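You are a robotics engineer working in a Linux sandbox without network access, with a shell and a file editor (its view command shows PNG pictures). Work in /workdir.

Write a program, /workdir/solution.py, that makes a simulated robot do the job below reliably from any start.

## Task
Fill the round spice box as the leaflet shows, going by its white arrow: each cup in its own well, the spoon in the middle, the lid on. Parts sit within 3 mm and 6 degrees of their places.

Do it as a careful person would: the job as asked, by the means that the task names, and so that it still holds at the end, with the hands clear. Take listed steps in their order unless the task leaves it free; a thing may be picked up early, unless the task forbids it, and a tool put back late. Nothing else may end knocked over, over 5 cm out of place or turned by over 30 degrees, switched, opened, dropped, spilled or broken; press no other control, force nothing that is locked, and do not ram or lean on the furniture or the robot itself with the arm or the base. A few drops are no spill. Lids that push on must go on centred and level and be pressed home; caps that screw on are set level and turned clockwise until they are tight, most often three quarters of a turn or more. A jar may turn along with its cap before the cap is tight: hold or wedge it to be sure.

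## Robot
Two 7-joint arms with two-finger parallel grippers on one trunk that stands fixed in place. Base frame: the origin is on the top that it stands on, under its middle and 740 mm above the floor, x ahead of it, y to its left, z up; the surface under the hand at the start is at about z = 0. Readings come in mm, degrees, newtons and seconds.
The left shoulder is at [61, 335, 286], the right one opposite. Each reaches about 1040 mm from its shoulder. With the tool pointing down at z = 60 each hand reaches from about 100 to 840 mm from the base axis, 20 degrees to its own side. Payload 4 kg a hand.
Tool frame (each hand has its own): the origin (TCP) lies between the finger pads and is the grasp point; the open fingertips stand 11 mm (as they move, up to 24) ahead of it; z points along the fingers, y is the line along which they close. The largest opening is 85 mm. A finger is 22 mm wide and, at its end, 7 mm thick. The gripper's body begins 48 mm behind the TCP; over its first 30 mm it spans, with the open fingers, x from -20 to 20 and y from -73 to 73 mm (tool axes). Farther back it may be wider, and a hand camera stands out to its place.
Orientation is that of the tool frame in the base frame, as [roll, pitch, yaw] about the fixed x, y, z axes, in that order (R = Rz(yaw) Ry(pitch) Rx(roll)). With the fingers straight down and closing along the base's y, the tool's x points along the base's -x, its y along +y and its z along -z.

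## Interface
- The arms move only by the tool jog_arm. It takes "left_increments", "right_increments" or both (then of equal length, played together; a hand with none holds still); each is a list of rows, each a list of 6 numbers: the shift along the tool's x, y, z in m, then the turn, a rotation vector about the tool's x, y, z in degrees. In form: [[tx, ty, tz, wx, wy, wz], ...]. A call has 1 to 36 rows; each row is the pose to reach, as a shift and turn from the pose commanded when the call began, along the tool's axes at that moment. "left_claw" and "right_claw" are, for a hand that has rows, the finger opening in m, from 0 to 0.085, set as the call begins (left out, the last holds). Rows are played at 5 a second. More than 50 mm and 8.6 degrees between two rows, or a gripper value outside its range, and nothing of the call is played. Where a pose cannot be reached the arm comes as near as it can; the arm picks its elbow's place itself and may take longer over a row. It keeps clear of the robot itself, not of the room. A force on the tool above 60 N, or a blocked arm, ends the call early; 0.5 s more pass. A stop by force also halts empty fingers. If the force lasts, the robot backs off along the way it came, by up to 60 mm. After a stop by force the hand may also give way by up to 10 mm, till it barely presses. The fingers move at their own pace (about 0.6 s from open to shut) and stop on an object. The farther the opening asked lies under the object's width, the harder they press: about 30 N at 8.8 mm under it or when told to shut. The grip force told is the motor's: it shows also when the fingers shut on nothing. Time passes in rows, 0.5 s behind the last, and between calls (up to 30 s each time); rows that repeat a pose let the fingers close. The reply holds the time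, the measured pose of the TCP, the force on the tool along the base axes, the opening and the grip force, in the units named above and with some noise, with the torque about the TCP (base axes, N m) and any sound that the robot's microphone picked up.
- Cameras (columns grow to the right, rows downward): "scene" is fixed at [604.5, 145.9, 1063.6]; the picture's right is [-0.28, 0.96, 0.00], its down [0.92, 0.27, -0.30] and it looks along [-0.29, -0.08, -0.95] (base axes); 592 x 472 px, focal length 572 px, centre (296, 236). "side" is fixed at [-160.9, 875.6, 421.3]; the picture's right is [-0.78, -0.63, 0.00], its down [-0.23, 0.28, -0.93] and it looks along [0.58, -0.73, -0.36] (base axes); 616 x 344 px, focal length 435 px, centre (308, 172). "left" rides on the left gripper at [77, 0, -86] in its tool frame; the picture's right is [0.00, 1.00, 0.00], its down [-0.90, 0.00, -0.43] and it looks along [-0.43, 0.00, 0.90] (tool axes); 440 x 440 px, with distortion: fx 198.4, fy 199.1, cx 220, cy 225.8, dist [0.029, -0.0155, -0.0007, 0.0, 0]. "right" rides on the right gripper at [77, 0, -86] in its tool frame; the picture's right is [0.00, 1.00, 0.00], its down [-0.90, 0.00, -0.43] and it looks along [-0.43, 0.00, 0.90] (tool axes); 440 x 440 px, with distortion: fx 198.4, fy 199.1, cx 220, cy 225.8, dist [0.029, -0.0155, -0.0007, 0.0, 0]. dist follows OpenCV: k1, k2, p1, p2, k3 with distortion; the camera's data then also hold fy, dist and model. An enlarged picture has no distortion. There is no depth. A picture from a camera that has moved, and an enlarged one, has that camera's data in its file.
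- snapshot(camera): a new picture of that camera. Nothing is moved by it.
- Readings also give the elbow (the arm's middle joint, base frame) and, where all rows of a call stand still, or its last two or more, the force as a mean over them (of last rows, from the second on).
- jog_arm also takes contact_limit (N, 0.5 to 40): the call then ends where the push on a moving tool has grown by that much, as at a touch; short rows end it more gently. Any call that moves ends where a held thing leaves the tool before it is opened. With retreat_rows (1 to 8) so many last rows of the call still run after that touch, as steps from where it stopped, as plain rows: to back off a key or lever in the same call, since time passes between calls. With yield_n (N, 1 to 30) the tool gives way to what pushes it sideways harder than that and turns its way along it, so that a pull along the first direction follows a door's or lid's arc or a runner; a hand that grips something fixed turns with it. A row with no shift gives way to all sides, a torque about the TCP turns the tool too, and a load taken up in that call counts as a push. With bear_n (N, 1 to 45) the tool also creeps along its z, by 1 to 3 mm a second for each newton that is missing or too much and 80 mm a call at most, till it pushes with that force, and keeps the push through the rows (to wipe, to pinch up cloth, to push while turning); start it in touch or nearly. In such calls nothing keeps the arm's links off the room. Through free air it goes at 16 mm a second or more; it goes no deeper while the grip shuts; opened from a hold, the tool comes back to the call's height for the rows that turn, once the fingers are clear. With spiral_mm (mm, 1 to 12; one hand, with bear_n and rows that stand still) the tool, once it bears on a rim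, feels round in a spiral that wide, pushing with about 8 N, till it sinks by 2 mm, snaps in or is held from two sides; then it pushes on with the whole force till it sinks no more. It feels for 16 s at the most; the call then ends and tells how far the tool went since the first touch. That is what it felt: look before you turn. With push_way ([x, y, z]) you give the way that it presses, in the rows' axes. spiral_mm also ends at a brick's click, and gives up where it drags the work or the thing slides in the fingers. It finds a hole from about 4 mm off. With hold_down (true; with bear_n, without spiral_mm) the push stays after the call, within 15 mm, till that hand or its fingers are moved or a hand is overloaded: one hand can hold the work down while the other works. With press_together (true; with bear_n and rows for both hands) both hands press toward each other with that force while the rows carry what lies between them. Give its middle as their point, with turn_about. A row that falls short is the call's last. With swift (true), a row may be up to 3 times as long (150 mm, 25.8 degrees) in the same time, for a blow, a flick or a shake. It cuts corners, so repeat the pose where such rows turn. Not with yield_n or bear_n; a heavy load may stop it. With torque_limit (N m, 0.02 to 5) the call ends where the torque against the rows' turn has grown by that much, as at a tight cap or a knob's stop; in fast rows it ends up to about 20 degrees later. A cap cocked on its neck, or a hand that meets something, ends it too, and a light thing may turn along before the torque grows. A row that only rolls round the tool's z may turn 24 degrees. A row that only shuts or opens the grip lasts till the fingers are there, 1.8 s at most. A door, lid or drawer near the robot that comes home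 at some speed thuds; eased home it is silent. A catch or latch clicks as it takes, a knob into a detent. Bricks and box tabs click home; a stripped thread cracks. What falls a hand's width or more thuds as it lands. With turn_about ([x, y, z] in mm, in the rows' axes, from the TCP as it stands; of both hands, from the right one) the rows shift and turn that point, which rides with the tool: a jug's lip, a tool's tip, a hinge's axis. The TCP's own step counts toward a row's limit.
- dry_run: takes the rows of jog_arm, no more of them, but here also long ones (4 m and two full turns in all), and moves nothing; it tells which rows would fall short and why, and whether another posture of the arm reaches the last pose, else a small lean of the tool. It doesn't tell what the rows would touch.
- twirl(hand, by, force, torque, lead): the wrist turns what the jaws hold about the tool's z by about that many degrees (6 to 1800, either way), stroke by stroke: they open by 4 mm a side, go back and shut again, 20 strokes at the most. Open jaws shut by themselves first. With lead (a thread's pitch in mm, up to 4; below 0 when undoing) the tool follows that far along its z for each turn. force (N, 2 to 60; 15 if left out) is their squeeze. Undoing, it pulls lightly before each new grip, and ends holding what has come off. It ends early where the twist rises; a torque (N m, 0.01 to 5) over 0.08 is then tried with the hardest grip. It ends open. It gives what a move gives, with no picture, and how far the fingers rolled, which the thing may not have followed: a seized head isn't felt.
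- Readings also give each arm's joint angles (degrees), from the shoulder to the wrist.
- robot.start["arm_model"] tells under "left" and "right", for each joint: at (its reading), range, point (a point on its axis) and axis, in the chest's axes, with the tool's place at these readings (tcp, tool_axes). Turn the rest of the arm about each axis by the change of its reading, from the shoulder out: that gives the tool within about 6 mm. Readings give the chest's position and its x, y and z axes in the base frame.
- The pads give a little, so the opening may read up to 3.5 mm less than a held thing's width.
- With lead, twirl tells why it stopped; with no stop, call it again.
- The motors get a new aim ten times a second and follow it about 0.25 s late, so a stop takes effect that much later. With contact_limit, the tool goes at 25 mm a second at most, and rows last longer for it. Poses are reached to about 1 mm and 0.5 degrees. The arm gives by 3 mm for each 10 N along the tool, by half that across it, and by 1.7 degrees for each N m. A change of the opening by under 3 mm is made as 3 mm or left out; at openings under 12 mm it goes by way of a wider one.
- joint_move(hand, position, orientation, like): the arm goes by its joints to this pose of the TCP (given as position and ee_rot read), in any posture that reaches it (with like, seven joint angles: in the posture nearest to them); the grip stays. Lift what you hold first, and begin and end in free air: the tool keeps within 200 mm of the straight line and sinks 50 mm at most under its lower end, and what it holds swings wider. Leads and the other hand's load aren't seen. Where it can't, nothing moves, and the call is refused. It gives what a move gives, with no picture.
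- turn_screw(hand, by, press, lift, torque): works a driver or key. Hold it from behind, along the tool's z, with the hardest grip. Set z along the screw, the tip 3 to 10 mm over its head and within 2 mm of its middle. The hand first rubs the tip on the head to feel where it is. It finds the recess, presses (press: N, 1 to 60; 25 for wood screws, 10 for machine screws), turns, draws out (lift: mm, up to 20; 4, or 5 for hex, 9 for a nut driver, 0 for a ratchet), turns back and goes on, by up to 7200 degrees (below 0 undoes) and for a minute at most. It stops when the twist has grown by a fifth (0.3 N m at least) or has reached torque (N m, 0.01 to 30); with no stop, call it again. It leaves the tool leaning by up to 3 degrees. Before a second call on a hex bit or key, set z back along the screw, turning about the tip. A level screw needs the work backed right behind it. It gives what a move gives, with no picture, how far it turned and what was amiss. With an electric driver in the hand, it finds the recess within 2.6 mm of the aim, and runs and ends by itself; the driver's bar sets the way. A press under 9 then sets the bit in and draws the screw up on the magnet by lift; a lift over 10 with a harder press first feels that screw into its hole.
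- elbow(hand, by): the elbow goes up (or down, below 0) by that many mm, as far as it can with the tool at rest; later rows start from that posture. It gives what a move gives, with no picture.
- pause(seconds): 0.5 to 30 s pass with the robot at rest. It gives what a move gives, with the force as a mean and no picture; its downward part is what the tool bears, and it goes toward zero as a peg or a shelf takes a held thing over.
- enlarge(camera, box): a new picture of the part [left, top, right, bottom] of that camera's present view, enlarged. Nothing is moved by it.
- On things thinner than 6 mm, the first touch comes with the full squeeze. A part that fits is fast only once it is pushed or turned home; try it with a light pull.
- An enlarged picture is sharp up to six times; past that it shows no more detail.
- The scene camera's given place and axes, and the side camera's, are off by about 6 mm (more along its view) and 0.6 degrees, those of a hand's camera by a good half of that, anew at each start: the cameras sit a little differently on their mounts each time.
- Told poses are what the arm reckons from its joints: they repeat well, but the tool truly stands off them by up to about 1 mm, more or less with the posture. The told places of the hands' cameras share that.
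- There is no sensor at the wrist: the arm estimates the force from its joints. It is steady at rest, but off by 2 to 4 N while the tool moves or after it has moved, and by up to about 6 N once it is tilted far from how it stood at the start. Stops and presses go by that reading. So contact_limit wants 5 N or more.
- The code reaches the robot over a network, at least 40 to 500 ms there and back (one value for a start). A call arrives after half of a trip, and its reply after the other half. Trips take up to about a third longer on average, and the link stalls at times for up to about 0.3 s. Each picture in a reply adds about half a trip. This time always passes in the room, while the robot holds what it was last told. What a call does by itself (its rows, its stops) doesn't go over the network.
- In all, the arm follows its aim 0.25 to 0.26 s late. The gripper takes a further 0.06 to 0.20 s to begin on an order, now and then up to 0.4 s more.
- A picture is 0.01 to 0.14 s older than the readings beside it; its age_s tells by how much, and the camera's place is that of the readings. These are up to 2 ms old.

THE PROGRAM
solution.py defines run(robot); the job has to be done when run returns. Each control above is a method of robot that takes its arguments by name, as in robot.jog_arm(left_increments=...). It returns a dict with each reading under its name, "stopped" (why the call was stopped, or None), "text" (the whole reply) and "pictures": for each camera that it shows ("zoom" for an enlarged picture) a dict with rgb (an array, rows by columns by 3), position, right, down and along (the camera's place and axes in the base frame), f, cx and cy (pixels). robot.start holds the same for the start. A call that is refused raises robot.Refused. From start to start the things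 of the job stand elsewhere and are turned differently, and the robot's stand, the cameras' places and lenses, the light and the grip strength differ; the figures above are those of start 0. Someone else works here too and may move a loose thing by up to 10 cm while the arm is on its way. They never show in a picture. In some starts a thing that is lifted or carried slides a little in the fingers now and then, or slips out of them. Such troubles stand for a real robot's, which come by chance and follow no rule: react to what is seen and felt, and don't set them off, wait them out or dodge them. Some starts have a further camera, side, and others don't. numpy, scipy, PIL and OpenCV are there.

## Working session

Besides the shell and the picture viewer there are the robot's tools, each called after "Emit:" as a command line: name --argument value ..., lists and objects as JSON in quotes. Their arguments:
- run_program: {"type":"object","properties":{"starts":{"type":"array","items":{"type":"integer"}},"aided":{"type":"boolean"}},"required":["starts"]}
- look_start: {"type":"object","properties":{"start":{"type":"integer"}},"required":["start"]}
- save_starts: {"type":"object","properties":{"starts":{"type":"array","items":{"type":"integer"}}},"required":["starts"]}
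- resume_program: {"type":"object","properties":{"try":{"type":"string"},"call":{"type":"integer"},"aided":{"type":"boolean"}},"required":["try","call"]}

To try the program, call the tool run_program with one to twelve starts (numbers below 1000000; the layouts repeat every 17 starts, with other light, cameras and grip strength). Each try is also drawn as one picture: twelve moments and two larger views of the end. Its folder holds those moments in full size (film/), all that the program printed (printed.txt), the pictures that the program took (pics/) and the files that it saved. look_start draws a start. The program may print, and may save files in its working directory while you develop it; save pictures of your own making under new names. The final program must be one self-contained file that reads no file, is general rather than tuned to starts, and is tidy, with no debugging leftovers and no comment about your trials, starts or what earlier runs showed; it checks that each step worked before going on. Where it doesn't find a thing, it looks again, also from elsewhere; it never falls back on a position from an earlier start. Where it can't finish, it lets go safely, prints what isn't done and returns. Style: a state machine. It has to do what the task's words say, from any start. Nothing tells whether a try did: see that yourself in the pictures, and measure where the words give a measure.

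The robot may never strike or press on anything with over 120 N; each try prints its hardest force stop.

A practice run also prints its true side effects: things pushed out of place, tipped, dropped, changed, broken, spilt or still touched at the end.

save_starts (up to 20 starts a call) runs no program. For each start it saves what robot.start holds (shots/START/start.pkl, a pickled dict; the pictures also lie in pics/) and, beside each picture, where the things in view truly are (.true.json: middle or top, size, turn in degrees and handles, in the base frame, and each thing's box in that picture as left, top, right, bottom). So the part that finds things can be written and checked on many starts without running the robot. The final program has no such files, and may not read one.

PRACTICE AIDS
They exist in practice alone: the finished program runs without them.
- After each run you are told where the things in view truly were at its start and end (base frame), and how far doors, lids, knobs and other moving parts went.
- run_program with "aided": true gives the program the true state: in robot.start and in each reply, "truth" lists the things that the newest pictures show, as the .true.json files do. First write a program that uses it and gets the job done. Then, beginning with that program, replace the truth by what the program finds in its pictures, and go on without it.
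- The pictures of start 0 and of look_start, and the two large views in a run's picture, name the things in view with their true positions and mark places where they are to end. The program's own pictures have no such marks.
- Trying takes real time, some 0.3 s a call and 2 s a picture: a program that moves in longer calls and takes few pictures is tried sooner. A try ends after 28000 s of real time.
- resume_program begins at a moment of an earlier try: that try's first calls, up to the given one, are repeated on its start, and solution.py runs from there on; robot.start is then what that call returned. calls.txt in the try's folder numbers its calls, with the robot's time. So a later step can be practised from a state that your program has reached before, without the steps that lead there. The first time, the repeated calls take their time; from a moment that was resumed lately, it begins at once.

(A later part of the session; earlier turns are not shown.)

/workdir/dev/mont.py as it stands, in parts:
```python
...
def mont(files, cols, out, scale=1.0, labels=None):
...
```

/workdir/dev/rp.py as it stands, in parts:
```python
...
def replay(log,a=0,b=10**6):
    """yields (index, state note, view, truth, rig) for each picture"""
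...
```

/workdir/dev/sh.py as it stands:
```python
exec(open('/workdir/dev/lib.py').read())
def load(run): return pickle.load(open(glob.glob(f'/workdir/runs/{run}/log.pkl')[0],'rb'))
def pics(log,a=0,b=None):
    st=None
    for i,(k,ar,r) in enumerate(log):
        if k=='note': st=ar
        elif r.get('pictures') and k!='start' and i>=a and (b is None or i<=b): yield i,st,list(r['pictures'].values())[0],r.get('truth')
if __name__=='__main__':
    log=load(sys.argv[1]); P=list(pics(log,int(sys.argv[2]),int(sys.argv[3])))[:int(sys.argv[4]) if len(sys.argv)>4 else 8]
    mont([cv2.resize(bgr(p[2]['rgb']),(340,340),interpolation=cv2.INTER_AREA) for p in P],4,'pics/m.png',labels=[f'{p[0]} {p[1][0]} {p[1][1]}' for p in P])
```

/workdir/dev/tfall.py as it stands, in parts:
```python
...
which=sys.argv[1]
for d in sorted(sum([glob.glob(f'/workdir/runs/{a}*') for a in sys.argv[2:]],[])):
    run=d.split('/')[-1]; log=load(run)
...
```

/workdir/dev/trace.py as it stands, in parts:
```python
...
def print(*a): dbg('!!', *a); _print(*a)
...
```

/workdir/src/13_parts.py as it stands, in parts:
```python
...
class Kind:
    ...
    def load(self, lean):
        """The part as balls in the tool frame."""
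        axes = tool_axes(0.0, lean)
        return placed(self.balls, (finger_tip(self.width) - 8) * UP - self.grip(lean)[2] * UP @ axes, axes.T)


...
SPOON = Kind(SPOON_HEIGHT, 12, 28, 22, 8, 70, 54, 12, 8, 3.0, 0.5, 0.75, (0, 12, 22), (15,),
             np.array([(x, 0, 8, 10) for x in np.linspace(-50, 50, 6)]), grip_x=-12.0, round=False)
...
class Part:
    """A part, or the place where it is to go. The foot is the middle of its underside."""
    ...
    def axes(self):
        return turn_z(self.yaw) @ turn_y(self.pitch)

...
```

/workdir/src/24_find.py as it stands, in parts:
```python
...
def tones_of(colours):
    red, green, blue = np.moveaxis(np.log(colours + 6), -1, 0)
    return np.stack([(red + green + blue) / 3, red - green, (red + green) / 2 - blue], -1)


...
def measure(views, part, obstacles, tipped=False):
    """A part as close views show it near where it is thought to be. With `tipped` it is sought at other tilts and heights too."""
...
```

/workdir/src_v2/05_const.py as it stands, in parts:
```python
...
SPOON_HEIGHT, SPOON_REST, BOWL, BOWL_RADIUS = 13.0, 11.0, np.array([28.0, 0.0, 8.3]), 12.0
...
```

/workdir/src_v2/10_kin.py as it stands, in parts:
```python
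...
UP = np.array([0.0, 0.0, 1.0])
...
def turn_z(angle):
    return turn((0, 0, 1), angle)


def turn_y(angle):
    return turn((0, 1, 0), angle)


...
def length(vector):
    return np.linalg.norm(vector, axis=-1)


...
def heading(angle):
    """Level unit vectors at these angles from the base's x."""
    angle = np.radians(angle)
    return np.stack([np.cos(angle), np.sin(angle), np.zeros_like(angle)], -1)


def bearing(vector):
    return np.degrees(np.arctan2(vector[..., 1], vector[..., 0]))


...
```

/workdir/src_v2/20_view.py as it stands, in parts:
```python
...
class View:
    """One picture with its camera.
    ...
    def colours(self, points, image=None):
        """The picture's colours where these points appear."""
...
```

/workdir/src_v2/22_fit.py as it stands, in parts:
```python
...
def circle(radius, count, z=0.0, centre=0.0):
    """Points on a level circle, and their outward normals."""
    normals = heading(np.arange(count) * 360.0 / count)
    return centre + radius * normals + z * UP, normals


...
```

Emit:
run_program --starts '[339,340,341,342,343]' --aided true

```text
start 339: the program ran to its end; ended at 1196 s after 600 calls; force stops 0; side effects: none; picture: runs/027_start339/film.png
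truly, at the start (base frame, mm): spice box middle [351.0, -74.0, 10.0], turned -91.0 degrees; turmeric cup middle [306.0, 140.0, 20.0], turned -90.0 degrees; clove cup middle [470.0, 304.0, 20.0], turned -90.0 degrees; rose petal cup middle [179.0, 394.0, 16.0], turned 9.0 degrees; cardamom cup middle [348.0, 310.0, 20.0], turned -117.0 degrees; chilli cup middle [466.0, 233.0, 20.0], turned -171.0 degrees; rock sugar cup middle [306.0, 222.0, 20.0], turned -90.0 degrees; cinnamon cup middle [388.0, 140.0, 20.0], turned -90.0 degrees; dried peel cup middle [470.0, 140.0, 20.0], turned -90.0 degrees; spice spoon middle [388.0, 222.0, 18.0], turned -90.0 degrees; clear lid middle [388.0, -318.0, 31.0], turned -90.0 degrees; spice box leaflet middle [620.0, -48.0, 133.0], turned -90.0 degrees; cup tray middle [388.0, 222.0, 7.0], turned -90.0 degrees; napkin middle [315.0, 443.0, 20.0], its own corners [[324.0, 457.0, 1.0], [218.0, 387.0, 3.0], [215.0, 483.0, 8.0], [319.0, 418.0, 54.0]], 19% lying open
truly, at the end (base frame, mm): spice box middle [351.0, -74.0, 10.0], turned -91.0 degrees; turmeric cup middle [380.0, -147.0, 24.0], turned -102.0 degrees; clove cup middle [422.0, -106.0, 24.0], turned -126.0 degrees; rose petal cup middle [423.0, -46.0, 24.0], turned -85.0 degrees; cardamom cup middle [382.0, -2.0, 24.0], turned -155.0 degrees; chilli cup middle [321.0, -2.0, 24.0], turned 104.0 degrees; rock sugar cup middle [279.0, -44.0, 24.0], turned -98.0 degrees; cinnamon cup middle [278.0, -104.0, 24.0], turned -174.0 degrees; dried peel cup middle [320.0, -146.0, 24.0], turned -130.0 degrees; spice spoon middle [371.0, 86.0, 14.0], turned -87.0 degrees; clear lid middle [388.0, -318.0, 31.0], turned -90.0 degrees; napkin middle [315.0, 443.0, 20.0], its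 own corners [[324.0, 457.0, 1.0], [218.0, 387.0, 3.0], [215.0, 483.0, 8.0], [319.0, 418.0, 54.0]], 19% lying open; cup tray middle [388.0, 222.0, 7.0], turned -90.0 degrees
spoon: DROP1 from ] tilt 0 to [369, 87, 13] tilt 10
spoon: the fingers did not get hold of it
spoon: the fingers did not get hold of it
spoon: it is not where it was seen
spoon: the fingers did not get hold of it
spoon: it is not where it was seen
spoon: it is not where it was seen
spoon: it is not where it was seen
spoon: it is not where it was seen
spoon: it is not where it was seen
spoon: it is not where it was seen
end spoon [371, 86, 14] tilt 90
Not done: spoon, lid

start 340: the program ran to its end; ended at 866 s after 495 calls; force stops 0; side effects: none; picture: runs/027_start340/film.png
truly, at the start (base frame, mm): spice box middle [373.0, 42.0, 10.0], turned -86.0 degrees; turmeric cup middle [195.0, 197.0, 16.0], turned 13.0 degrees; clove cup middle [485.0, 387.0, 20.0], turned 96.0 degrees; rose petal cup middle [142.0, 451.0, 16.0], turned 94.0 degrees; cardamom cup middle [388.0, 404.0, 20.0], turned -90.0 degrees; chilli cup middle [470.0, 322.0, 20.0], turned -90.0 degrees; rock sugar cup middle [306.0, 360.0, 20.0], turned -74.0 degrees; cinnamon cup middle [388.0, 240.0, 20.0], turned -90.0 degrees; dried peel cup middle [478.0, 256.0, 20.0], turned -104.0 degrees; spice spoon middle [388.0, 322.0, 18.0], turned -90.0 degrees; clear lid middle [388.0, -218.0, 31.0], turned -90.0 degrees; spice box leaflet middle [631.0, 77.0, 133.0], turned -89.0 degrees; napkin middle [315.0, 543.0, 20.0], its own corners [[324.0, 557.0, 1.0], [218.0, 487.0, 3.0], [215.0, 583.0, 8.0], [319.0, 518.0, 54.0]], 19% lying open; cup tray middle [388.0, 322.0, 7.0], turned -90.0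 degrees
truly, at the end (base frame, mm): spice box middle [373.0, 43.0, 10.0], turned -86.0 degrees; turmeric cup middle [409.0, -27.0, 24.0], turned 89.0 degrees; clove cup middle [447.0, 18.0, 24.0], turned 77.0 degrees; rose petal cup middle [442.0, 78.0, 24.0], turned -14.0 degrees; cardamom cup middle [397.0, 117.0, 24.0], turned -142.0 degrees; chilli cup middle [338.0, 113.0, 24.0], turned -106.0 degrees; rock sugar cup middle [299.0, 66.0, 24.0], turned -128.0 degrees; cinnamon cup middle [304.0, 8.0, 24.0], turned -174.0 degrees; dried peel cup middle [348.0, -31.0, 24.0], turned -153.0 degrees; spice spoon middle [367.0, 157.0, 24.0], turned -90.0 degrees; clear lid middle [388.0, -218.0, 31.0], turned -90.0 degrees; napkin middle [315.0, 543.0, 20.0], its own corners [[324.0, 557.0, 1.0], [218.0, 487.0, 3.0], [215.0, 583.0, 8.0], [319.0, 518.0, 54.0]], 19% lying open; cup tray middle [388.0, 322.0, 7.0], turned -90.0 degrees
cardamom: it has been moved
rock sugar: stopped in row 6 (left hand): the held thing left the tool; the commanded pose is now the measured one
spoon: stopped in row 8 (left hand): the held thing left the tool; the commanded pose is now the measured one
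spoon: DROP1 from ] tilt 0 to [367, 157, 24] tilt 89
spoon: the fingers did not get hold of it
spoon: the fingers did not get hold of it
spoon: it is not where it was seen
spoon: the fingers did not get hold of it
spoon: it is not where it was seen
spoon: it is not where it was seen
spoon: the fingers did not get hold of it
end spoon [367, 157, 24] tilt 89
Not done: spoon, lid

start 341: the program ran to its end; ended at 1418 s after 759 calls; force stops 0; side effects: none; picture: runs/027_start341/film.png
truly, at the start (base frame, mm): spice box middle [365.0, 45.0, 10.0], turned -90.0 degrees; turmeric cup middle [306.0, 240.0, 20.0], turned -90.0 degrees; clove cup middle [470.0, 404.0, 20.0], turned -90.0 degrees; rose petal cup middle [207.0, 388.0, 16.0], turned -82.0 degrees; cardamom cup middle [388.0, 404.0, 20.0], turned -90.0 degrees; chilli cup middle [470.0, 322.0, 20.0], turned -90.0 degrees; rock sugar cup middle [333.0, 336.0, 20.0], turned 75.0 degrees; cinnamon cup middle [388.0, 240.0, 20.0], turned -90.0 degrees; dried peel cup middle [470.0, 240.0, 20.0], turned -90.0 degrees; spice spoon middle [388.0, 322.0, 18.0], turned -90.0 degrees; clear lid middle [376.0, -209.0, 31.0], turned -93.0 degrees; napkin middle [315.0, 543.0, 20.0], its own corners [[324.0, 557.0, 1.0], [218.0, 487.0, 3.0], [215.0, 583.0, 8.0], [319.0, 518.0, 54.0]], 19% lying open; cup tray middle [388.0, 322.0, 7.0], turned -90.0 degrees; spice box leaflet middle [620.0, 52.0, 133.0], turned -90.0 degrees
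truly, at the end (base frame, mm): spice box middle [365.0, 45.0, 10.0], turned -90.0 degrees; turmeric cup middle [396.0, -27.0, 24.0], turned -86.0 degrees; clove cup middle [438.0, 16.0, 24.0], turned -96.0 degrees; rose petal cup middle [437.0, 75.0, 24.0], turned -116.0 degrees; cardamom cup middle [394.0, 117.0, 24.0], turned -138.0 degrees; chilli cup middle [336.0, 116.0, 24.0], turned -106.0 degrees; rock sugar cup middle [293.0, 73.0, 24.0], turned -7.0 degrees; cinnamon cup middle [294.0, 14.0, 24.0], turned -175.0 degrees; dried peel cup middle [337.0, -28.0, 24.0], turned -132.0 degrees; spice spoon middle [371.0, 172.0, 26.0], turned -116.0 degrees; clear lid middle [376.0, -209.0, 31.0], turned -93.0 degrees; napkin middle [315.0, 543.0, 20.0], its own corners [[324.0, 557.0, 1.0], [218.0, 487.0, 3.0], [215.0, 583.0, 8.0], [319.0, 518.0, 54.0]], 19% lying open; cup tray middle [388.0, 322.0, 7.0], turned -90.0 degrees
turmeric: stopped in row 4 (left hand): the held thing left the tool; the commanded pose is now the measured one
spoon: DROP1 from ] tilt 0 to [379, 203, 21] tilt 0
spoon: the fingers did not get hold of it
spoon: DROP2 from ] tilt 0 to [379, 170, 24] tilt 7
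spoon: the fingers did not get hold of it
spoon: it is not where it was seen
spoon: it is not where it was seen
spoon: it is not where it was seen
spoon: it is not where it was seen
spoon: it is not where it was seen
spoon: it is not where it was seen
spoon: it is not where it was seen
spoon: it is not where it was seen
spoon: it is not where it was seen
end spoon [371, 172, 26] tilt 90
Not done: spoon, lid

start 342: the program ran to its end; ended at 1873 s after 903 calls; force stops 0; side effects: none; picture: runs/027_start342/film.png
truly, at the start (base frame, mm): spice box middle [348.0, -49.0, 10.0], turned -96.0 degrees; turmeric cup middle [116.0, 227.0, 16.0], turned 167.0 degrees; clove cup middle [470.0, 304.0, 20.0], turned -90.0 degrees; rose petal cup middle [196.0, 335.0, 16.0], turned -81.0 degrees; cardamom cup middle [399.0, 319.0, 20.0], turned 128.0 degrees; chilli cup middle [470.0, 222.0, 20.0], turned -90.0 degrees; rock sugar cup middle [306.0, 222.0, 20.0], turned -90.0 degrees; cinnamon cup middle [388.0, 140.0, 20.0], turned -90.0 degrees; dried peel cup middle [459.0, 149.0, 20.0], turned 2.0 degrees; spice spoon middle [388.0, 222.0, 18.0], turned -90.0 degrees; clear lid middle [378.0, -313.0, 31.0], turned -95.0 degrees; spice box leaflet middle [625.0, -67.0, 133.0], turned -89.0 degrees; cup tray middle [388.0, 222.0, 7.0], turned -90.0 degrees; napkin middle [315.0, 443.0, 20.0], its own corners [[324.0, 457.0, 1.0], [218.0, 387.0, 3.0], [215.0, 483.0, 8.0], [319.0, 418.0, 54.0]], 19% lying open
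truly, at the end (base frame, mm): spice box middle [348.0, -49.0, 10.0], turned -96.0 degrees; turmeric cup middle [369.0, -124.0, 24.0], turned -158.0 degrees; clove cup middle [416.0, -87.0, 24.0], turned -98.0 degrees; rose petal cup middle [423.0, -28.0, 24.0], turned -100.0 degrees; cardamom cup middle [386.0, 19.0, 24.0], turned 82.0 degrees; chilli cup middle [327.0, 25.0, 24.0], turned -88.0 degrees; rock sugar cup middle [280.0, -11.0, 24.0], turned -134.0 degrees; cinnamon cup middle [273.0, -71.0, 24.0], turned -92.0 degrees; dried peel cup middle [311.0, -117.0, 24.0], turned -48.0 degrees; spice spoon middle [354.0, 78.0, 9.0], turned -177.0 degrees; clear lid middle [378.0, -313.0, 31.0], turned -95.0 degrees; napkin middle [315.0, 443.0, 20.0], its own corners [[324.0, 457.0, 1.0], [218.0, 387.0, 3.0], [215.0, 483.0, 8.0], [319.0, 418.0, 54.0]], 19% lying open; cup tray middle [391.0, 214.0, 7.0], turned -89.0 degrees
turmeric: stopped in row 1 (left hand): the held thing left the tool; the commanded pose is now the measured one
spoon: DROP1 from ] tilt 1 to [360, 75, 24] tilt 8
spoon: DROP2 from ] tilt 0 to [367, 124, 16] tilt 10
spoon: DROP3 from ] tilt 0 to [356, 86, 19] tilt 15
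spoon: DROP4 from ] tilt 1 to [361, 75, 24] tilt 8
spoon: DROP5 from ] tilt 0 to [377, 70, 19] tilt 28
spoon: the fingers did not get hold of it
spoon: it is not where it was seen
spoon: the left hand has no way to grasp it
spoon: the right hand has no way to grasp it
spoon: it is not where it was seen
spoon: the left hand has no way to grasp it
spoon: the right hand has no way to grasp it
spoon: it is not where it was seen
spoon: it is not where it was seen
spoon: it is not where it was seen
spoon: it is not where it was seen
spoon: it is not where it was seen
end spoon [354, 78, 9] tilt 144
Not done: spoon, lid

start 343: the program ran to its end; ended at 1445 s after 760 calls; force stops 0; side effects: none; picture: runs/027_start343/film.png
truly, at the start (base frame, mm): spice box middle [356.0, -60.0, 10.0], turned -90.0 degrees; turmeric cup middle [294.0, 140.0, 20.0], turned -113.0 degrees; clove cup middle [470.0, 304.0, 20.0], turned -90.0 degrees; rose petal cup middle [171.0, 363.0, 16.0], turned 0.0 degrees; cardamom cup middle [356.0, 310.0, 20.0], turned 162.0 degrees; chilli cup middle [442.0, 238.0, 20.0], turned 76.0 degrees; rock sugar cup middle [306.0, 222.0, 20.0], turned -90.0 degrees; cinnamon cup middle [388.0, 140.0, 20.0], turned -90.0 degrees; dried peel cup middle [470.0, 140.0, 20.0], turned -90.0 degrees; spice spoon middle [388.0, 222.0, 18.0], turned -90.0 degrees; clear lid middle [390.0, -309.0, 31.0], turned -92.0 degrees; cup tray middle [388.0, 222.0, 7.0], turned -90.0 degrees; napkin middle [315.0, 443.0, 20.0], its own corners [[324.0, 457.0, 1.0], [218.0, 387.0, 3.0], [215.0, 483.0, 8.0], [319.0, 418.0, 54.0]], 19% lying open; spice box leaflet middle [634.0, -24.0, 133.0], turned -90.0 degrees
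truly, at the end (base frame, mm): spice box middle [356.0, -60.0, 10.0], turned -90.0 degrees; turmeric cup middle [386.0, -132.0, 24.0], turned -143.0 degrees; clove cup middle [428.0, -89.0, 24.0], turned -96.0 degrees; rose petal cup middle [428.0, -30.0, 24.0], turned 2.0 degrees; cardamom cup middle [386.0, 13.0, 24.0], turned 124.0 degrees; chilli cup middle [325.0, 12.0, 24.0], turned 80.0 degrees; rock sugar cup middle [284.0, -30.0, 24.0], turned -98.0 degrees; cinnamon cup middle [284.0, -90.0, 24.0], turned -174.0 degrees; dried peel cup middle [327.0, -132.0, 24.0], turned -130.0 degrees; spice spoon middle [362.0, 68.0, 7.0], turned -166.0 degrees; clear lid middle [390.0, -309.0, 31.0], turned -92.0 degrees; napkin middle [315.0, 443.0, 20.0], its own corners [[324.0, 457.0, 1.0], [218.0, 387.0, 3.0], [215.0, 483.0, 8.0], [319.0, 418.0, 54.0]], 19% lying open; cup tray middle [394.0, 216.0, 7.0], turned -88.0 degrees
spoon: DROP1 from ] tilt 1 to [374, 89, 16] tilt 4
spoon: DROP2 from ] tilt 4 to [370, 60, 23] tilt 15
spoon: the fingers did not get hold of it
spoon: the fingers met something on their way down
spoon: the fingers met something on their way down
spoon: the right hand has no way to grasp it
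spoon: the fingers did not get hold of it
spoon: it is not where it was seen
spoon: the right hand has no way to grasp it
spoon: the right hand has no way to grasp it
spoon: the left hand has no way to grasp it
spoon: it is not where it was seen
spoon: it is not where it was seen
spoon: it is not where it was seen
spoon: the left hand has no way to grasp it
spoon: the right hand has no way to grasp it
spoon: it is not where it was seen
spoon: it is not where it was seen
spoon: it is not where it was seen
spoon: the left hand has no way to grasp it
spoon: the right hand has no way to grasp it
end spoon [362, 68, 7] tilt 0
Not done: spoon, lid
```

```bash
cd /workdir; export OMP_NUM_THREADS=1; cat > dev/spoonlog.py <<'E'
exec(open('/workdir/dev/rp.py').read())
import re
np.set_printoptions(precision=0,suppress=True,linewidth=200)
run=sys.argv[1]; a=int(sys.argv[2]); b=int(sys.argv[3]); log=load(run); lines={}
for l in open(f'/workdir/runs/{run}/out.txt'):
    m=re.match(r'(\d+) t=\d+ cpu=[\d.]+ (.*)',l)
    if m: cur=int(m[1]); lines[cur]=m[2]
    elif l.startswith('!!'): lines[cur]+='  '+l.strip()[:70]
last=None
for i,(k,ar,r) in enumerate(log):
    if not a<=i<=b: continue
    if k=='note':
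        if i in lines and ar[0] not in('recover','search'): print(i,lines[i][6:])
        st=ar; continue
    t=[t for t in r.get('truth',[]) if t['name']=='spice spoon']
    if t and (t[0]['centre'],t[0]['tilt'])!=last and st[0] in('grasp','set_down','release','recover','scan','inspect'):
        last=(t[0]['centre'],t[0]['tilt']); print('      true',np.array(t[0]['centre']),t[0]['yaw'],'tilt',t[0]['tilt'], 'tool',np.array(r.get(st[2]+'_position')),'w',r.get(st[2]+'_width'))
    elif k=='jog_arm' and st[0]=='grasp' and st[2]+'_claw' in ar: print('      claw',ar[st[2]+'_claw'],'w',r[st[2]+'_width'],r[st[2]+'_gripper_force'])
E
for s in 339 340 341 342 343; do grep -B1 -m1 "did not get hold" runs/027_start$s/out.txt | head -1; done; n=$(grep -B1 -m1 "did not get hold" runs/027_start339/out.txt | head -1 | cut -d' ' -f1); python dev/spoonlog.py 027_start339 $((n-35)) $((n+40))
```

```text
325 t=462 cpu=0.2 spoon grasp 
392 t=534 cpu=0.1 spoon grasp 
333 t=407 cpu=0.2 spoon grasp 
584 t=894 cpu=0.1 spoon grasp 
381 t=528 cpu=0.2 spoon grasp Traceback (most recent call last):
  File "/workdir/dev/spoonlog.py", line 16, in <module>
    if t and (t[0]['centre'],t[0]['tilt'])!=last and st[0] in('grasp','set_down','release','recover','scan','inspect'):
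                                                     ^^
NameError: name 'st' is not defined. Did you mean: 't'?
```

```bash
cd /workdir; export OMP_NUM_THREADS=1; sed -i "s/^last=None/last=None; st=('',)/" dev/spoonlog.py; for x in "339 295 375" "340 365 400" "341 305 340" "342 555 592" "343 355 388"; do set -- $x; echo == $1; python dev/spoonlog.py 027_start$1 $2 $3; done
```

```text
== 339
300 scan middle [369.6  87.7  13.7] yaw 84 pitch -10
      true [369.  87.  13.] -95.0 tilt 10 tool [324. -15. 150.] w 85.3
319 approach [371.6 107.5  42.9  84.2  22.1] lean 12 SPOON_BY_BOWL crowd 5 cost 65
322 inspect [368.5  87.8   6. ] yaw 85 pitch -10
325 grasp   !! spoon: the fingers did not get hold of it
      true [369.  88.  15.] -93.0 tilt 2 tool [370. 106.  42.] w 13.9
      true [368.  88.  13.] -92.0 tilt 10 tool [370. 107.  41.] w 38.0
335 approach [370.2 106.6  41.5  84.6  21.8] lean 12 SPOON_BY_BOWL crowd 5 cost 59
338 inspect [367.3  88.2   5.7] yaw 88 pitch -9
341 grasp   !! spoon: the fingers did not get hold of it
      true [371.  86.  14.] -87.0 tilt 90 tool [368. 107.  41.] w 13.9
      claw 0.038 w 38.0 0.0
351 approach [367.9 107.3  41.   88.1  21.4] lean 12 SPOON_BY_BOWL crowd 6 cost 68
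357 inspect   !! spoon: it is not where it was seen
367 scan middle [370.6  87.   15.4] yaw 92 pitch -12
== 340
374 approach [367.  191.   37.4  90.  -12.3] lean 12 SPOON_BY_BOWL crowd 8 cost 86
377 inspect [366.1 161.7  26.9] yaw 90 pitch 10
      true [367. 157.  24.] -90.0 tilt 89 tool None w None
383 approach [366.1 194.6  51.4  89.9 -10.2] lean 0 SPOON_BY_BOWL crowd 4 cost 49
386 inspect [366.4 162.5  28.1] yaw 90 pitch 9
392 grasp   !! spoon: the fingers did not get hold of it
      claw 0.014 w 13.5 0.0
      claw 0.038 w 37.5 0.1
== 341
      true [379. 203.  21.] -91.0 tilt 0 tool [373. 108. 153.] w 30.0
309 scan middle [379.4 204.3  20.7] yaw 89 pitch 0
327 approach [379.7 232.3  44.2 269.4   0. ] lean 0 SPOON_BY_BOWL crowd 4 cost 40
330 inspect [379.1 203.4  14.4] yaw 89 pitch 0
333 grasp   !! spoon: the fingers did not get hold of it
      true [379. 203.  20.] -91.0 tilt 4 tool [379. 232.  44.] w 13.6
      true [379. 196.  21.] -92.0 tilt 21 tool [379. 232.  44.] w 37.7
== 342
575 approach [403.2  92.5  29.4  37.1 -23.8] lean 0 SPOON_BY_BOWL crowd 26 cost 68
578 inspect [373.6  70.3  13.8] yaw 38 pitch 23
      true [377.  70.  19.] -142.0 tilt 28 tool None w None
584 grasp   !! spoon: the fingers did not get hold of it
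      true [354.  78.   9.] -177.0 tilt 144 tool [404.  94.  33.] w 16.1
      claw 0.038 w 38.4 0.0
== 343
375 approach [380.3  91.8  38.7  70.7 -15.6] lean 0 SPOON_BY_BOWL crowd 6 cost 43
378 inspect [368.3  57.3  15.7] yaw 70 pitch 16
      true [370.  60.  23.] -109.0 tilt 15 tool None w None
381 grasp   !! spoon: the fingers did not get hold of it
      true [369.  62.  20.] -121.0 tilt 26 tool [380.  92.  40.] w 14.5
      claw 0.038 w 38.0 0.3
```

```bash
cd /workdir; export OMP_NUM_THREADS=1; N=6 python dev/tfall.py spoon 027 | cut -c9-
```

```text
t339 300 true [369.0, 87.0, 13.0] -95.0 10 off 115 | err [0.6 0.7 0.7] yaw 84 pitch -10 share 0.85 1.9s
t339 367 true [371.0, 86.0, 14.0] -87.0 90 off 4 | err [-0.4  0.9  1.5] yaw 92 pitch -13 share 0.52 1.5s
t339 445 true [371.0, 86.0, 14.0] -87.0 90 off 8 | err [-0.4  1.2  1.4] yaw 92 pitch -12 share 0.51 1.5s
t339 508 true [371.0, 86.0, 14.0] -87.0 90 off 8 | err [-0.4  0.9  1.4] yaw 92 pitch -12 share 0.51 1.6s
t339 566 true [371.0, 86.0, 14.0] -87.0 90 off 5 | err [ 1.1  0.1 -0.9] yaw 90 pitch -10 share 0.44 1.5s
t339 651 true [371.0, 86.0, 14.0] -87.0 90 off 144 | err [  -3.7 -220.6   16.4] yaw -67 pitch -12 share 0.19 1.5s
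t340 314 true [388.0, 322.0, 18.0] -91.0 0 off 10 | err [-0.5  1.2 -0.2] yaw 89 pitch 0 share 0.9 1.5s
t340 356 true [367.0, 157.0, 24.0] -90.0 89 off 104 | err [0.  0.9 0.3] yaw 90 pitch 26 share 0.6 1.6s
t340 443 true [367.0, 157.0, 24.0] -90.0 89 off 19 | err [-0.2  0.9  0.5] yaw 89 pitch 23 share 0.6 1.6s
t340 547 true [367.0, 157.0, 24.0] -90.0 89 off 16 | err [-0.1  1.   0.1] yaw 90 pitch 24 share 0.54 1.5s
t340 605 true [367.0, 157.0, 24.0] -90.0 89 off 2 | err [0.1 0.9 0.7] yaw 88 pitch 21 share 0.53 1.5s
t341 309 true [379.0, 203.0, 21.0] -91.0 0 off 94 | err [ 0.4  1.3 -0.4] yaw 89 pitch 0 share 0.76 1.5s
t341 397 true [379.0, 170.0, 24.0] -106.0 7 off 106 | err [0.3 0.7 0.6] yaw 74 pitch 7 share 0.75 1.4s
t341 444 true [371.0, 172.0, 26.0] -116.0 90 off 8 | err [0.1 1.7 0.3] yaw 64 pitch 0 share 0.51 1.4s
t341 537 true [371.0, 172.0, 26.0] -116.0 90 off 137 | err [-11.5 -10.1   6.4] yaw 110 pitch -32 share 0.19 1.4s
t341 878 true [371.0, 172.0, 26.0] -116.0 90 off 45 | err [-0.   1.8  0.3] yaw 64 pitch 0 share 0.51 1.5s
t342 327 true [360.0, 75.0, 24.0] -95.0 8 off 102 | err [-0.4  0.   0.5] yaw 85 pitch 9 share 0.82 1.4s
t342 394 true [367.0, 124.0, 16.0] -96.0 10 off 119 | err [-1.6 -5.8  2.4] yaw 83 pitch 8 share 0.58 1.4s
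t342 440 true [356.0, 86.0, 19.0] -87.0 15 off 103 | err [ 0.  -0.2  1. ] yaw 93 pitch 16 share 0.8 1.4s
t342 486 true [361.0, 75.0, 24.0] -95.0 8 off 104 | err [-0.5 -0.1  0.5] yaw 85 pitch 9 share 0.81 1.4s
t342 553 true [377.0, 70.0, 19.0] -142.0 28 off 109 | err [-1.8  1.4  0. ] yaw 37 pitch 24 share 0.77 1.4s
t342 607 true [354.0, 78.0, 9.0] -177.0 144 off 22 | err [-0.5 -3.2 -1.4] yaw 3 pitch 0 share 0.55 1.4s
t343 311 true [374.0, 89.0, 16.0] -90.0 4 off 101 | err [0.1 0.2 0.1] yaw 89 pitch 0 share 0.85 1.5s
t343 354 true [370.0, 60.0, 23.0] -109.0 15 off 89 | err [-0.9  0.2  0.6] yaw 71 pitch 15 share 0.8 1.5s
t343 470 true [362.0, 68.0, 7.0] -166.0 0 off 9 | err [ 0.2 -0.2 -0.5] yaw 14 pitch 0 share 0.8 1.4s
t343 663 true [362.0, 68.0, 7.0] -166.0 0 off 123 | err [ 0.6  0.4 -0.3] yaw 13 pitch 0 share 0.76 1.4s
t343 691 true [362.0, 68.0, 7.0] -166.0 0 off 136 | err [-14.4   6.7  22.4] yaw 160 pitch -50 share 0.28 1.4s
t343 900 true [362.0, 68.0, 7.0] -166.0 0 off 147 | err [-0.1  0.7  0.2] yaw 14 pitch 0 share 0.66 1.3s
```

```bash
cd /workdir; export OMP_NUM_THREADS=1; cat > dev/spoonpics.py <<'E'
exec(open('/workdir/dev/rp.py').read())
cases=[]
for d in sorted(sum([glob.glob(f'/workdir/runs/{a}*') for a in sys.argv[1:]],[])):
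    run=d.split('/')[-1]; log=load(run)
    notes=[i for i,(k,a,r) in enumerate(log) if k=='note']
    for i,j in zip(notes,notes[1:]):
        st=log[i][1]
        if st[0] not in('inspect','verify') or st[1]!='spoon': continue
        R=[x for x in replay(log,i,j) if x[0]<=j and not isinstance(x[2],Survey)][st[0]=='verify':]
        if not R: continue
        t=[t for t in R[0][3] if t['name']=='spice spoon']
        if not t: continue
        for x in R: x[2].image=x[2].image.astype(np.uint8)
        cases.append((run,i,st[0],[x[2].__dict__ for x in R],t[0]))
pickle.dump(cases,open('/workdir/spoon_cases.pkl','wb')); print(len(cases),Counter(int(c[4]['tilt']//20*20) for c in cases))
E
python dev/spoonpics.py 022 023 024 025 026 027; python - <<'E'
import sys; sys.argv=['x']
exec(open('/workdir/dev/rp.py').read())
cases=pickle.load(open('/workdir/spoon_cases.pkl','rb')); ims=[];labs=[]; seen=Counter()
for run,i,st,vs,t in sorted(cases,key=lambda c:-c[4]['tilt']):
    seen[run,t['tilt']>35]+=1
    if seen[run,t['tilt']>35]>(2 if t['tilt']>35 else 1): continue
    v=View.__new__(View); v.__dict__.update(vs[0]); v.image=v.image.astype(np.float32)
    c=np.array(t['centre']); x=heading(t['yaw']+180); y=np.cross(UP,x)
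    g=np.linspace(-50,50,300); pts=c+g[None,:,None]*x+np.linspace(-25,25,150)[:,None,None]*y
    ims.append(bgr(v.colours(pts).astype(np.uint8))); labs.append(f"{run[-3:]} {i} {st} {t['tilt']}")
mont(ims[:24],4,'pics/m.png',labels=labs[:24])
E
```

```text
178 Counter({0: 108, 80: 47, 20: 13, 140: 7, 160: 1, 180: 1, 40: 1})
```

View /workdir/pics/m.png

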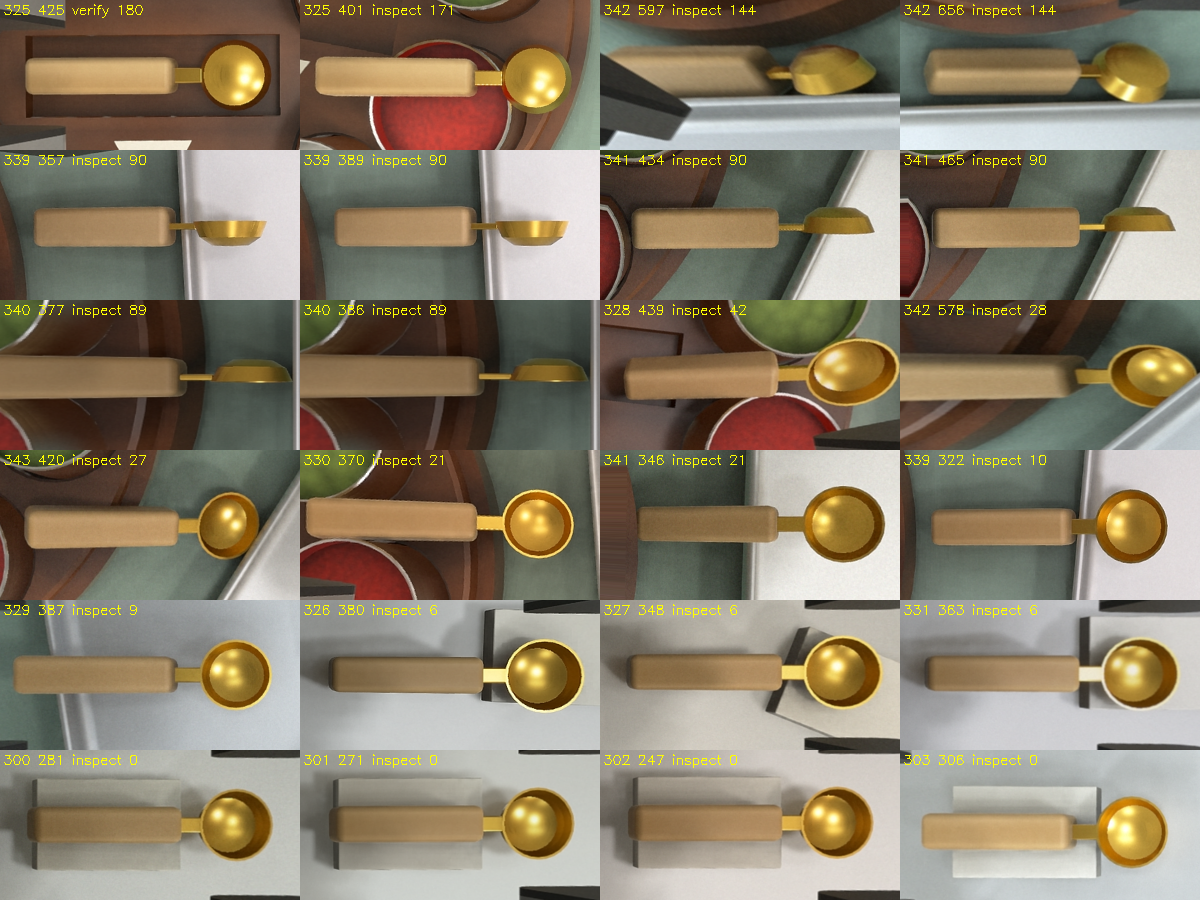

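```bash
cd /workdir; export OMP_NUM_THREADS=1; cat > dev/tface.py <<'E'
exec(open('/workdir/dev/rp.py').read())
np.set_printoptions(precision=2,suppress=True,linewidth=200)
cases=pickle.load(open('/workdir/spoon_cases.pkl','rb')); out=[]; seen=Counter()
for run,i,st,vs,t in cases:
    seen[run,t['tilt'],st]+=1
    if seen[run,t['tilt'],st]>3: continue
    V=[]
    for d in vs:
        v=View.__new__(View); v.__dict__.update(d); v.image=v.image.astype(np.float32); V.append(v)
    c=np.array(t['centre'],float)
    best=None
    for pitch in ((0,) if t['tilt']<3 else (-25,-12,0,12,25)):
        ax=turn_z(t['yaw']+180)@turn_y(pitch)
        p=measure(V[:2],Part('spoon',SPOON,c-6.5*ax[:,2],t['yaw']+180,pitch),[])
        if best is None or p.share>best.share: best=p
    out.append((run,i,st,t['tilt'],best.share,best.foot,best.yaw,best.pitch,vs[0]))
pickle.dump(out,open('/workdir/face_cases.pkl','wb'))
E
python dev/tface.py; cat > dev/tface2.py <<'E'
exec(open('/workdir/dev/rp.py').read())
np.set_printoptions(precision=2,suppress=True,linewidth=200)
R=[]
for run,i,st,tilt,share,foot,yaw,pitch,d in pickle.load(open('/workdir/face_cases.pkl','rb')):
    v=View.__new__(View); v.__dict__.update(d); v.image=v.image.astype(np.float32)
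    p=Part('spoon',SPOON,foot,yaw,pitch)
    eye=(v.position-p.foot)@p.axes-BOWL
    n=circle(1,36)[1]; far=n@heading(bearing(eye))<0.3
    prof=np.array([tones_of(v.colours(p.foot+(BOWL+r*n[far])@p.axes.T)) for r in (7,9.5,10.2,10.8,11.5)])
    red=prof[...,1]; inner=red[1:4].max(0)
    f1=np.quantile(inner-np.maximum(red[0],red[4]),0.3); f2=np.quantile(np.minimum(prof[2,:,2],prof[4,:,2]),0.25); f3=np.median(inner)
    R.append((tilt,share,f1,f2,f3,np.degrees(np.arccos(eye[2]/length(eye))),run[-3:],i,st))
up=np.array([r[:6] for r in R if r[0]<23]); print(len(up)); print(np.quantile(up,[0,0.03,0.1,0.5,1],axis=0))
for r in sorted(R,key=lambda r:r[2]):
    if r[0]>=23 or r[2]<0.08: print(np.array(r[:6]),r[6:])
E
python dev/tface2.py
```

```text
107
[[ 0.    0.83  0.    0.2   0.41  1.35]
 [ 0.    0.85  0.01  0.34  0.44  6.52]
 [ 0.    0.88  0.02  0.54  0.45 10.21]
 [ 0.    0.96  0.12  0.73  0.49 21.94]
 [21.    1.    0.3   1.12  0.6  36.95]]
[144.     0.33  -0.27   0.02   0.14  48.38] ('342', 597, 'inspect')
[144.     0.49  -0.18  -0.03   0.06   1.74] ('342', 701, 'inspect')
[90.    0.48 -0.16  0.01  0.03 26.23] ('339', 389, 'inspect')
[89.    0.51 -0.13  0.03 -0.09  8.34] ('340', 386, 'inspect')
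[171.     0.96  -0.11   0.73   0.35   3.13] ('325', 401, 'inspect')
[90.    0.45 -0.1   0.01  0.03  1.66] ('339', 398, 'inspect')
[90.    0.43 -0.05  0.01  0.04 14.97] ('339', 357, 'inspect')
[28.    0.5  -0.05  0.03  0.42 34.15] ('342', 578, 'inspect')
[90.    0.42 -0.03  0.02  0.01 16.63] ('341', 434, 'inspect')
[144.     0.48  -0.03   0.11   0.19  31.26] ('342', 656, 'inspect')
[90.    0.38 -0.03  0.04  0.02 48.75] ('341', 496, 'inspect')
[89.    0.41 -0.    0.03 -0.1  20.88] ('340', 405, 'inspect')
[90.    0.42 -0.    0.03  0.01 33.92] ('341', 465, 'inspect')
[42.    0.45 -0.    0.33  0.48 22.92] ('328', 439, 'inspect')
[89.    0.49 -0.    0.03 -0.1  25.07] ('340', 377, 'inspect')
[ 0.    0.95  0.    0.65  0.48 34.97] ('338', 305, 'verify')
[ 0.    1.    0.    0.67  0.48 35.  ] ('300', 301, 'verify')
[ 0.    0.94  0.    0.71  0.52 33.07] ('319', 262, 'inspect')
[ 0.    0.94  0.01  0.67  0.46 33.77] ('306', 261, 'inspect')
[ 0.    1.    0.01  0.66  0.48 35.02] ('327', 461, 'verify')
[ 0.    1.    0.01  0.67  0.51 35.05] ('302', 267, 'verify')
[ 0.    0.94  0.01  0.55  0.49 32.47] ('327', 431, 'inspect')
[ 0.    1.    0.01  0.7   0.51 34.27] ('307', 311, 'verify')
[ 0.    0.98  0.01  0.65  0.49 33.8 ] ('309', 308, 'inspect')
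[ 0.    0.99  0.02  0.72  0.47 35.29] ('315', 274, 'inspect')
[ 0.    0.99  0.02  0.7   0.52 34.87] ('317', 291, 'verify')
[ 0.    1.    0.02  0.23  0.46 34.29] ('343', 543, 'inspect')
[ 0.    1.    0.02  0.67  0.48 35.61] ('321', 298, 'verify')
[ 0.    0.98  0.02  0.87  0.48 36.95] ('343', 460, 'inspect')
[ 0.    0.91  0.02  0.69  0.52 33.35] ('340', 335, 'inspect')
[ 0.    0.94  0.02  0.67  0.48 32.89] ('326', 359, 'inspect')
[ 0.    1.    0.02  0.72  0.49 33.68] ('341', 375, 'inspect')
[ 0.    0.96  0.02  0.73  0.51 33.19] ('314', 263, 'inspect')
[ 0.    0.93  0.02  0.69  0.53 33.05] ('340', 301, 'inspect')
[ 0.    0.96  0.02  0.72  0.46 34.16] ('332', 429, 'inspect')
[ 0.    0.99  0.02  0.6   0.48 34.82] ('304', 303, 'verify')
[ 0.    0.98  0.02  0.73  0.46 33.3 ] ('318', 282, 'inspect')
[ 0.    0.93  0.03  0.78  0.46 36.85] ('318', 304, 'verify')
[ 0.    0.96  0.03  0.71  0.5  32.86] ('335', 266, 'inspect')
[27.    0.77  0.03  0.83  0.49 26.12] ('343', 420, 'inspect')
[ 0.    0.96  0.03  0.7   0.49 33.22] ('315', 280, 'inspect')
[21.    0.83  0.03  0.52  0.58  4.42] ('330', 424, 'inspect')
[ 0.    0.98  0.03  0.73  0.48 33.06] ('300', 281, 'inspect')
[ 0.    0.96  0.03  0.63  0.47 32.65] ('304', 283, 'inspect')
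[ 0.    0.96  0.04  0.73  0.52 33.09] ('302', 247, 'inspect')
[ 0.    0.94  0.04  0.68  0.51 33.35] ('338', 283, 'inspect')
[ 0.    0.9   0.04  0.61  0.51 35.77] ('319', 284, 'verify')
[ 0.    0.94  0.04  0.72  0.47 33.09] ('301', 271, 'inspect')
[ 0.    0.93  0.04  0.71  0.52 33.17] ('341', 288, 'inspect')
[26.    0.47  0.04  0.3   0.55 22.91] ('343', 403, 'inspect')
[ 0.    0.98  0.04  0.69  0.49 33.8 ] ('321', 276, 'inspect')
[ 0.    0.91  0.05  0.68  0.46 35.7 ] ('306', 281, 'verify')
[ 0.    1.    0.05  0.71  0.47 33.33] ('332', 408, 'inspect')
[ 0.    0.95  0.05  0.66  0.44 32.15] ('325', 364, 'inspect')
[ 0.    0.96  0.05  0.77  0.53 32.95] ('327', 327, 'inspect')
[180.     1.     0.06   0.84   0.6    5.96] ('325', 425, 'verify')
[ 0.    0.94  0.06  0.63  0.48 32.39] ('331', 342, 'inspect')
[15.    0.89  0.06  0.98  0.52 27.74] ('343', 378, 'inspect')
[ 0.    0.91  0.06  0.68  0.49 35.74] ('309', 329, 'verify')
[ 0.    1.    0.07  0.73  0.52 33.07] ('317', 269, 'inspect')
[ 0.    0.93  0.08  0.74  0.48 35.26] ('332', 451, 'verify')
[ 0.    0.9   0.08  0.79  0.51 35.65] ('314', 284, 'verify')
[26.    0.76  0.08  0.68  0.57 15.36] ('343', 394, 'inspect')
[ 0.    0.9   0.08  0.78  0.48 35.52] ('315', 301, 'verify')
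[27.    0.59  0.29  0.68  0.57  9.19] ('343', 441, 'inspect')
```

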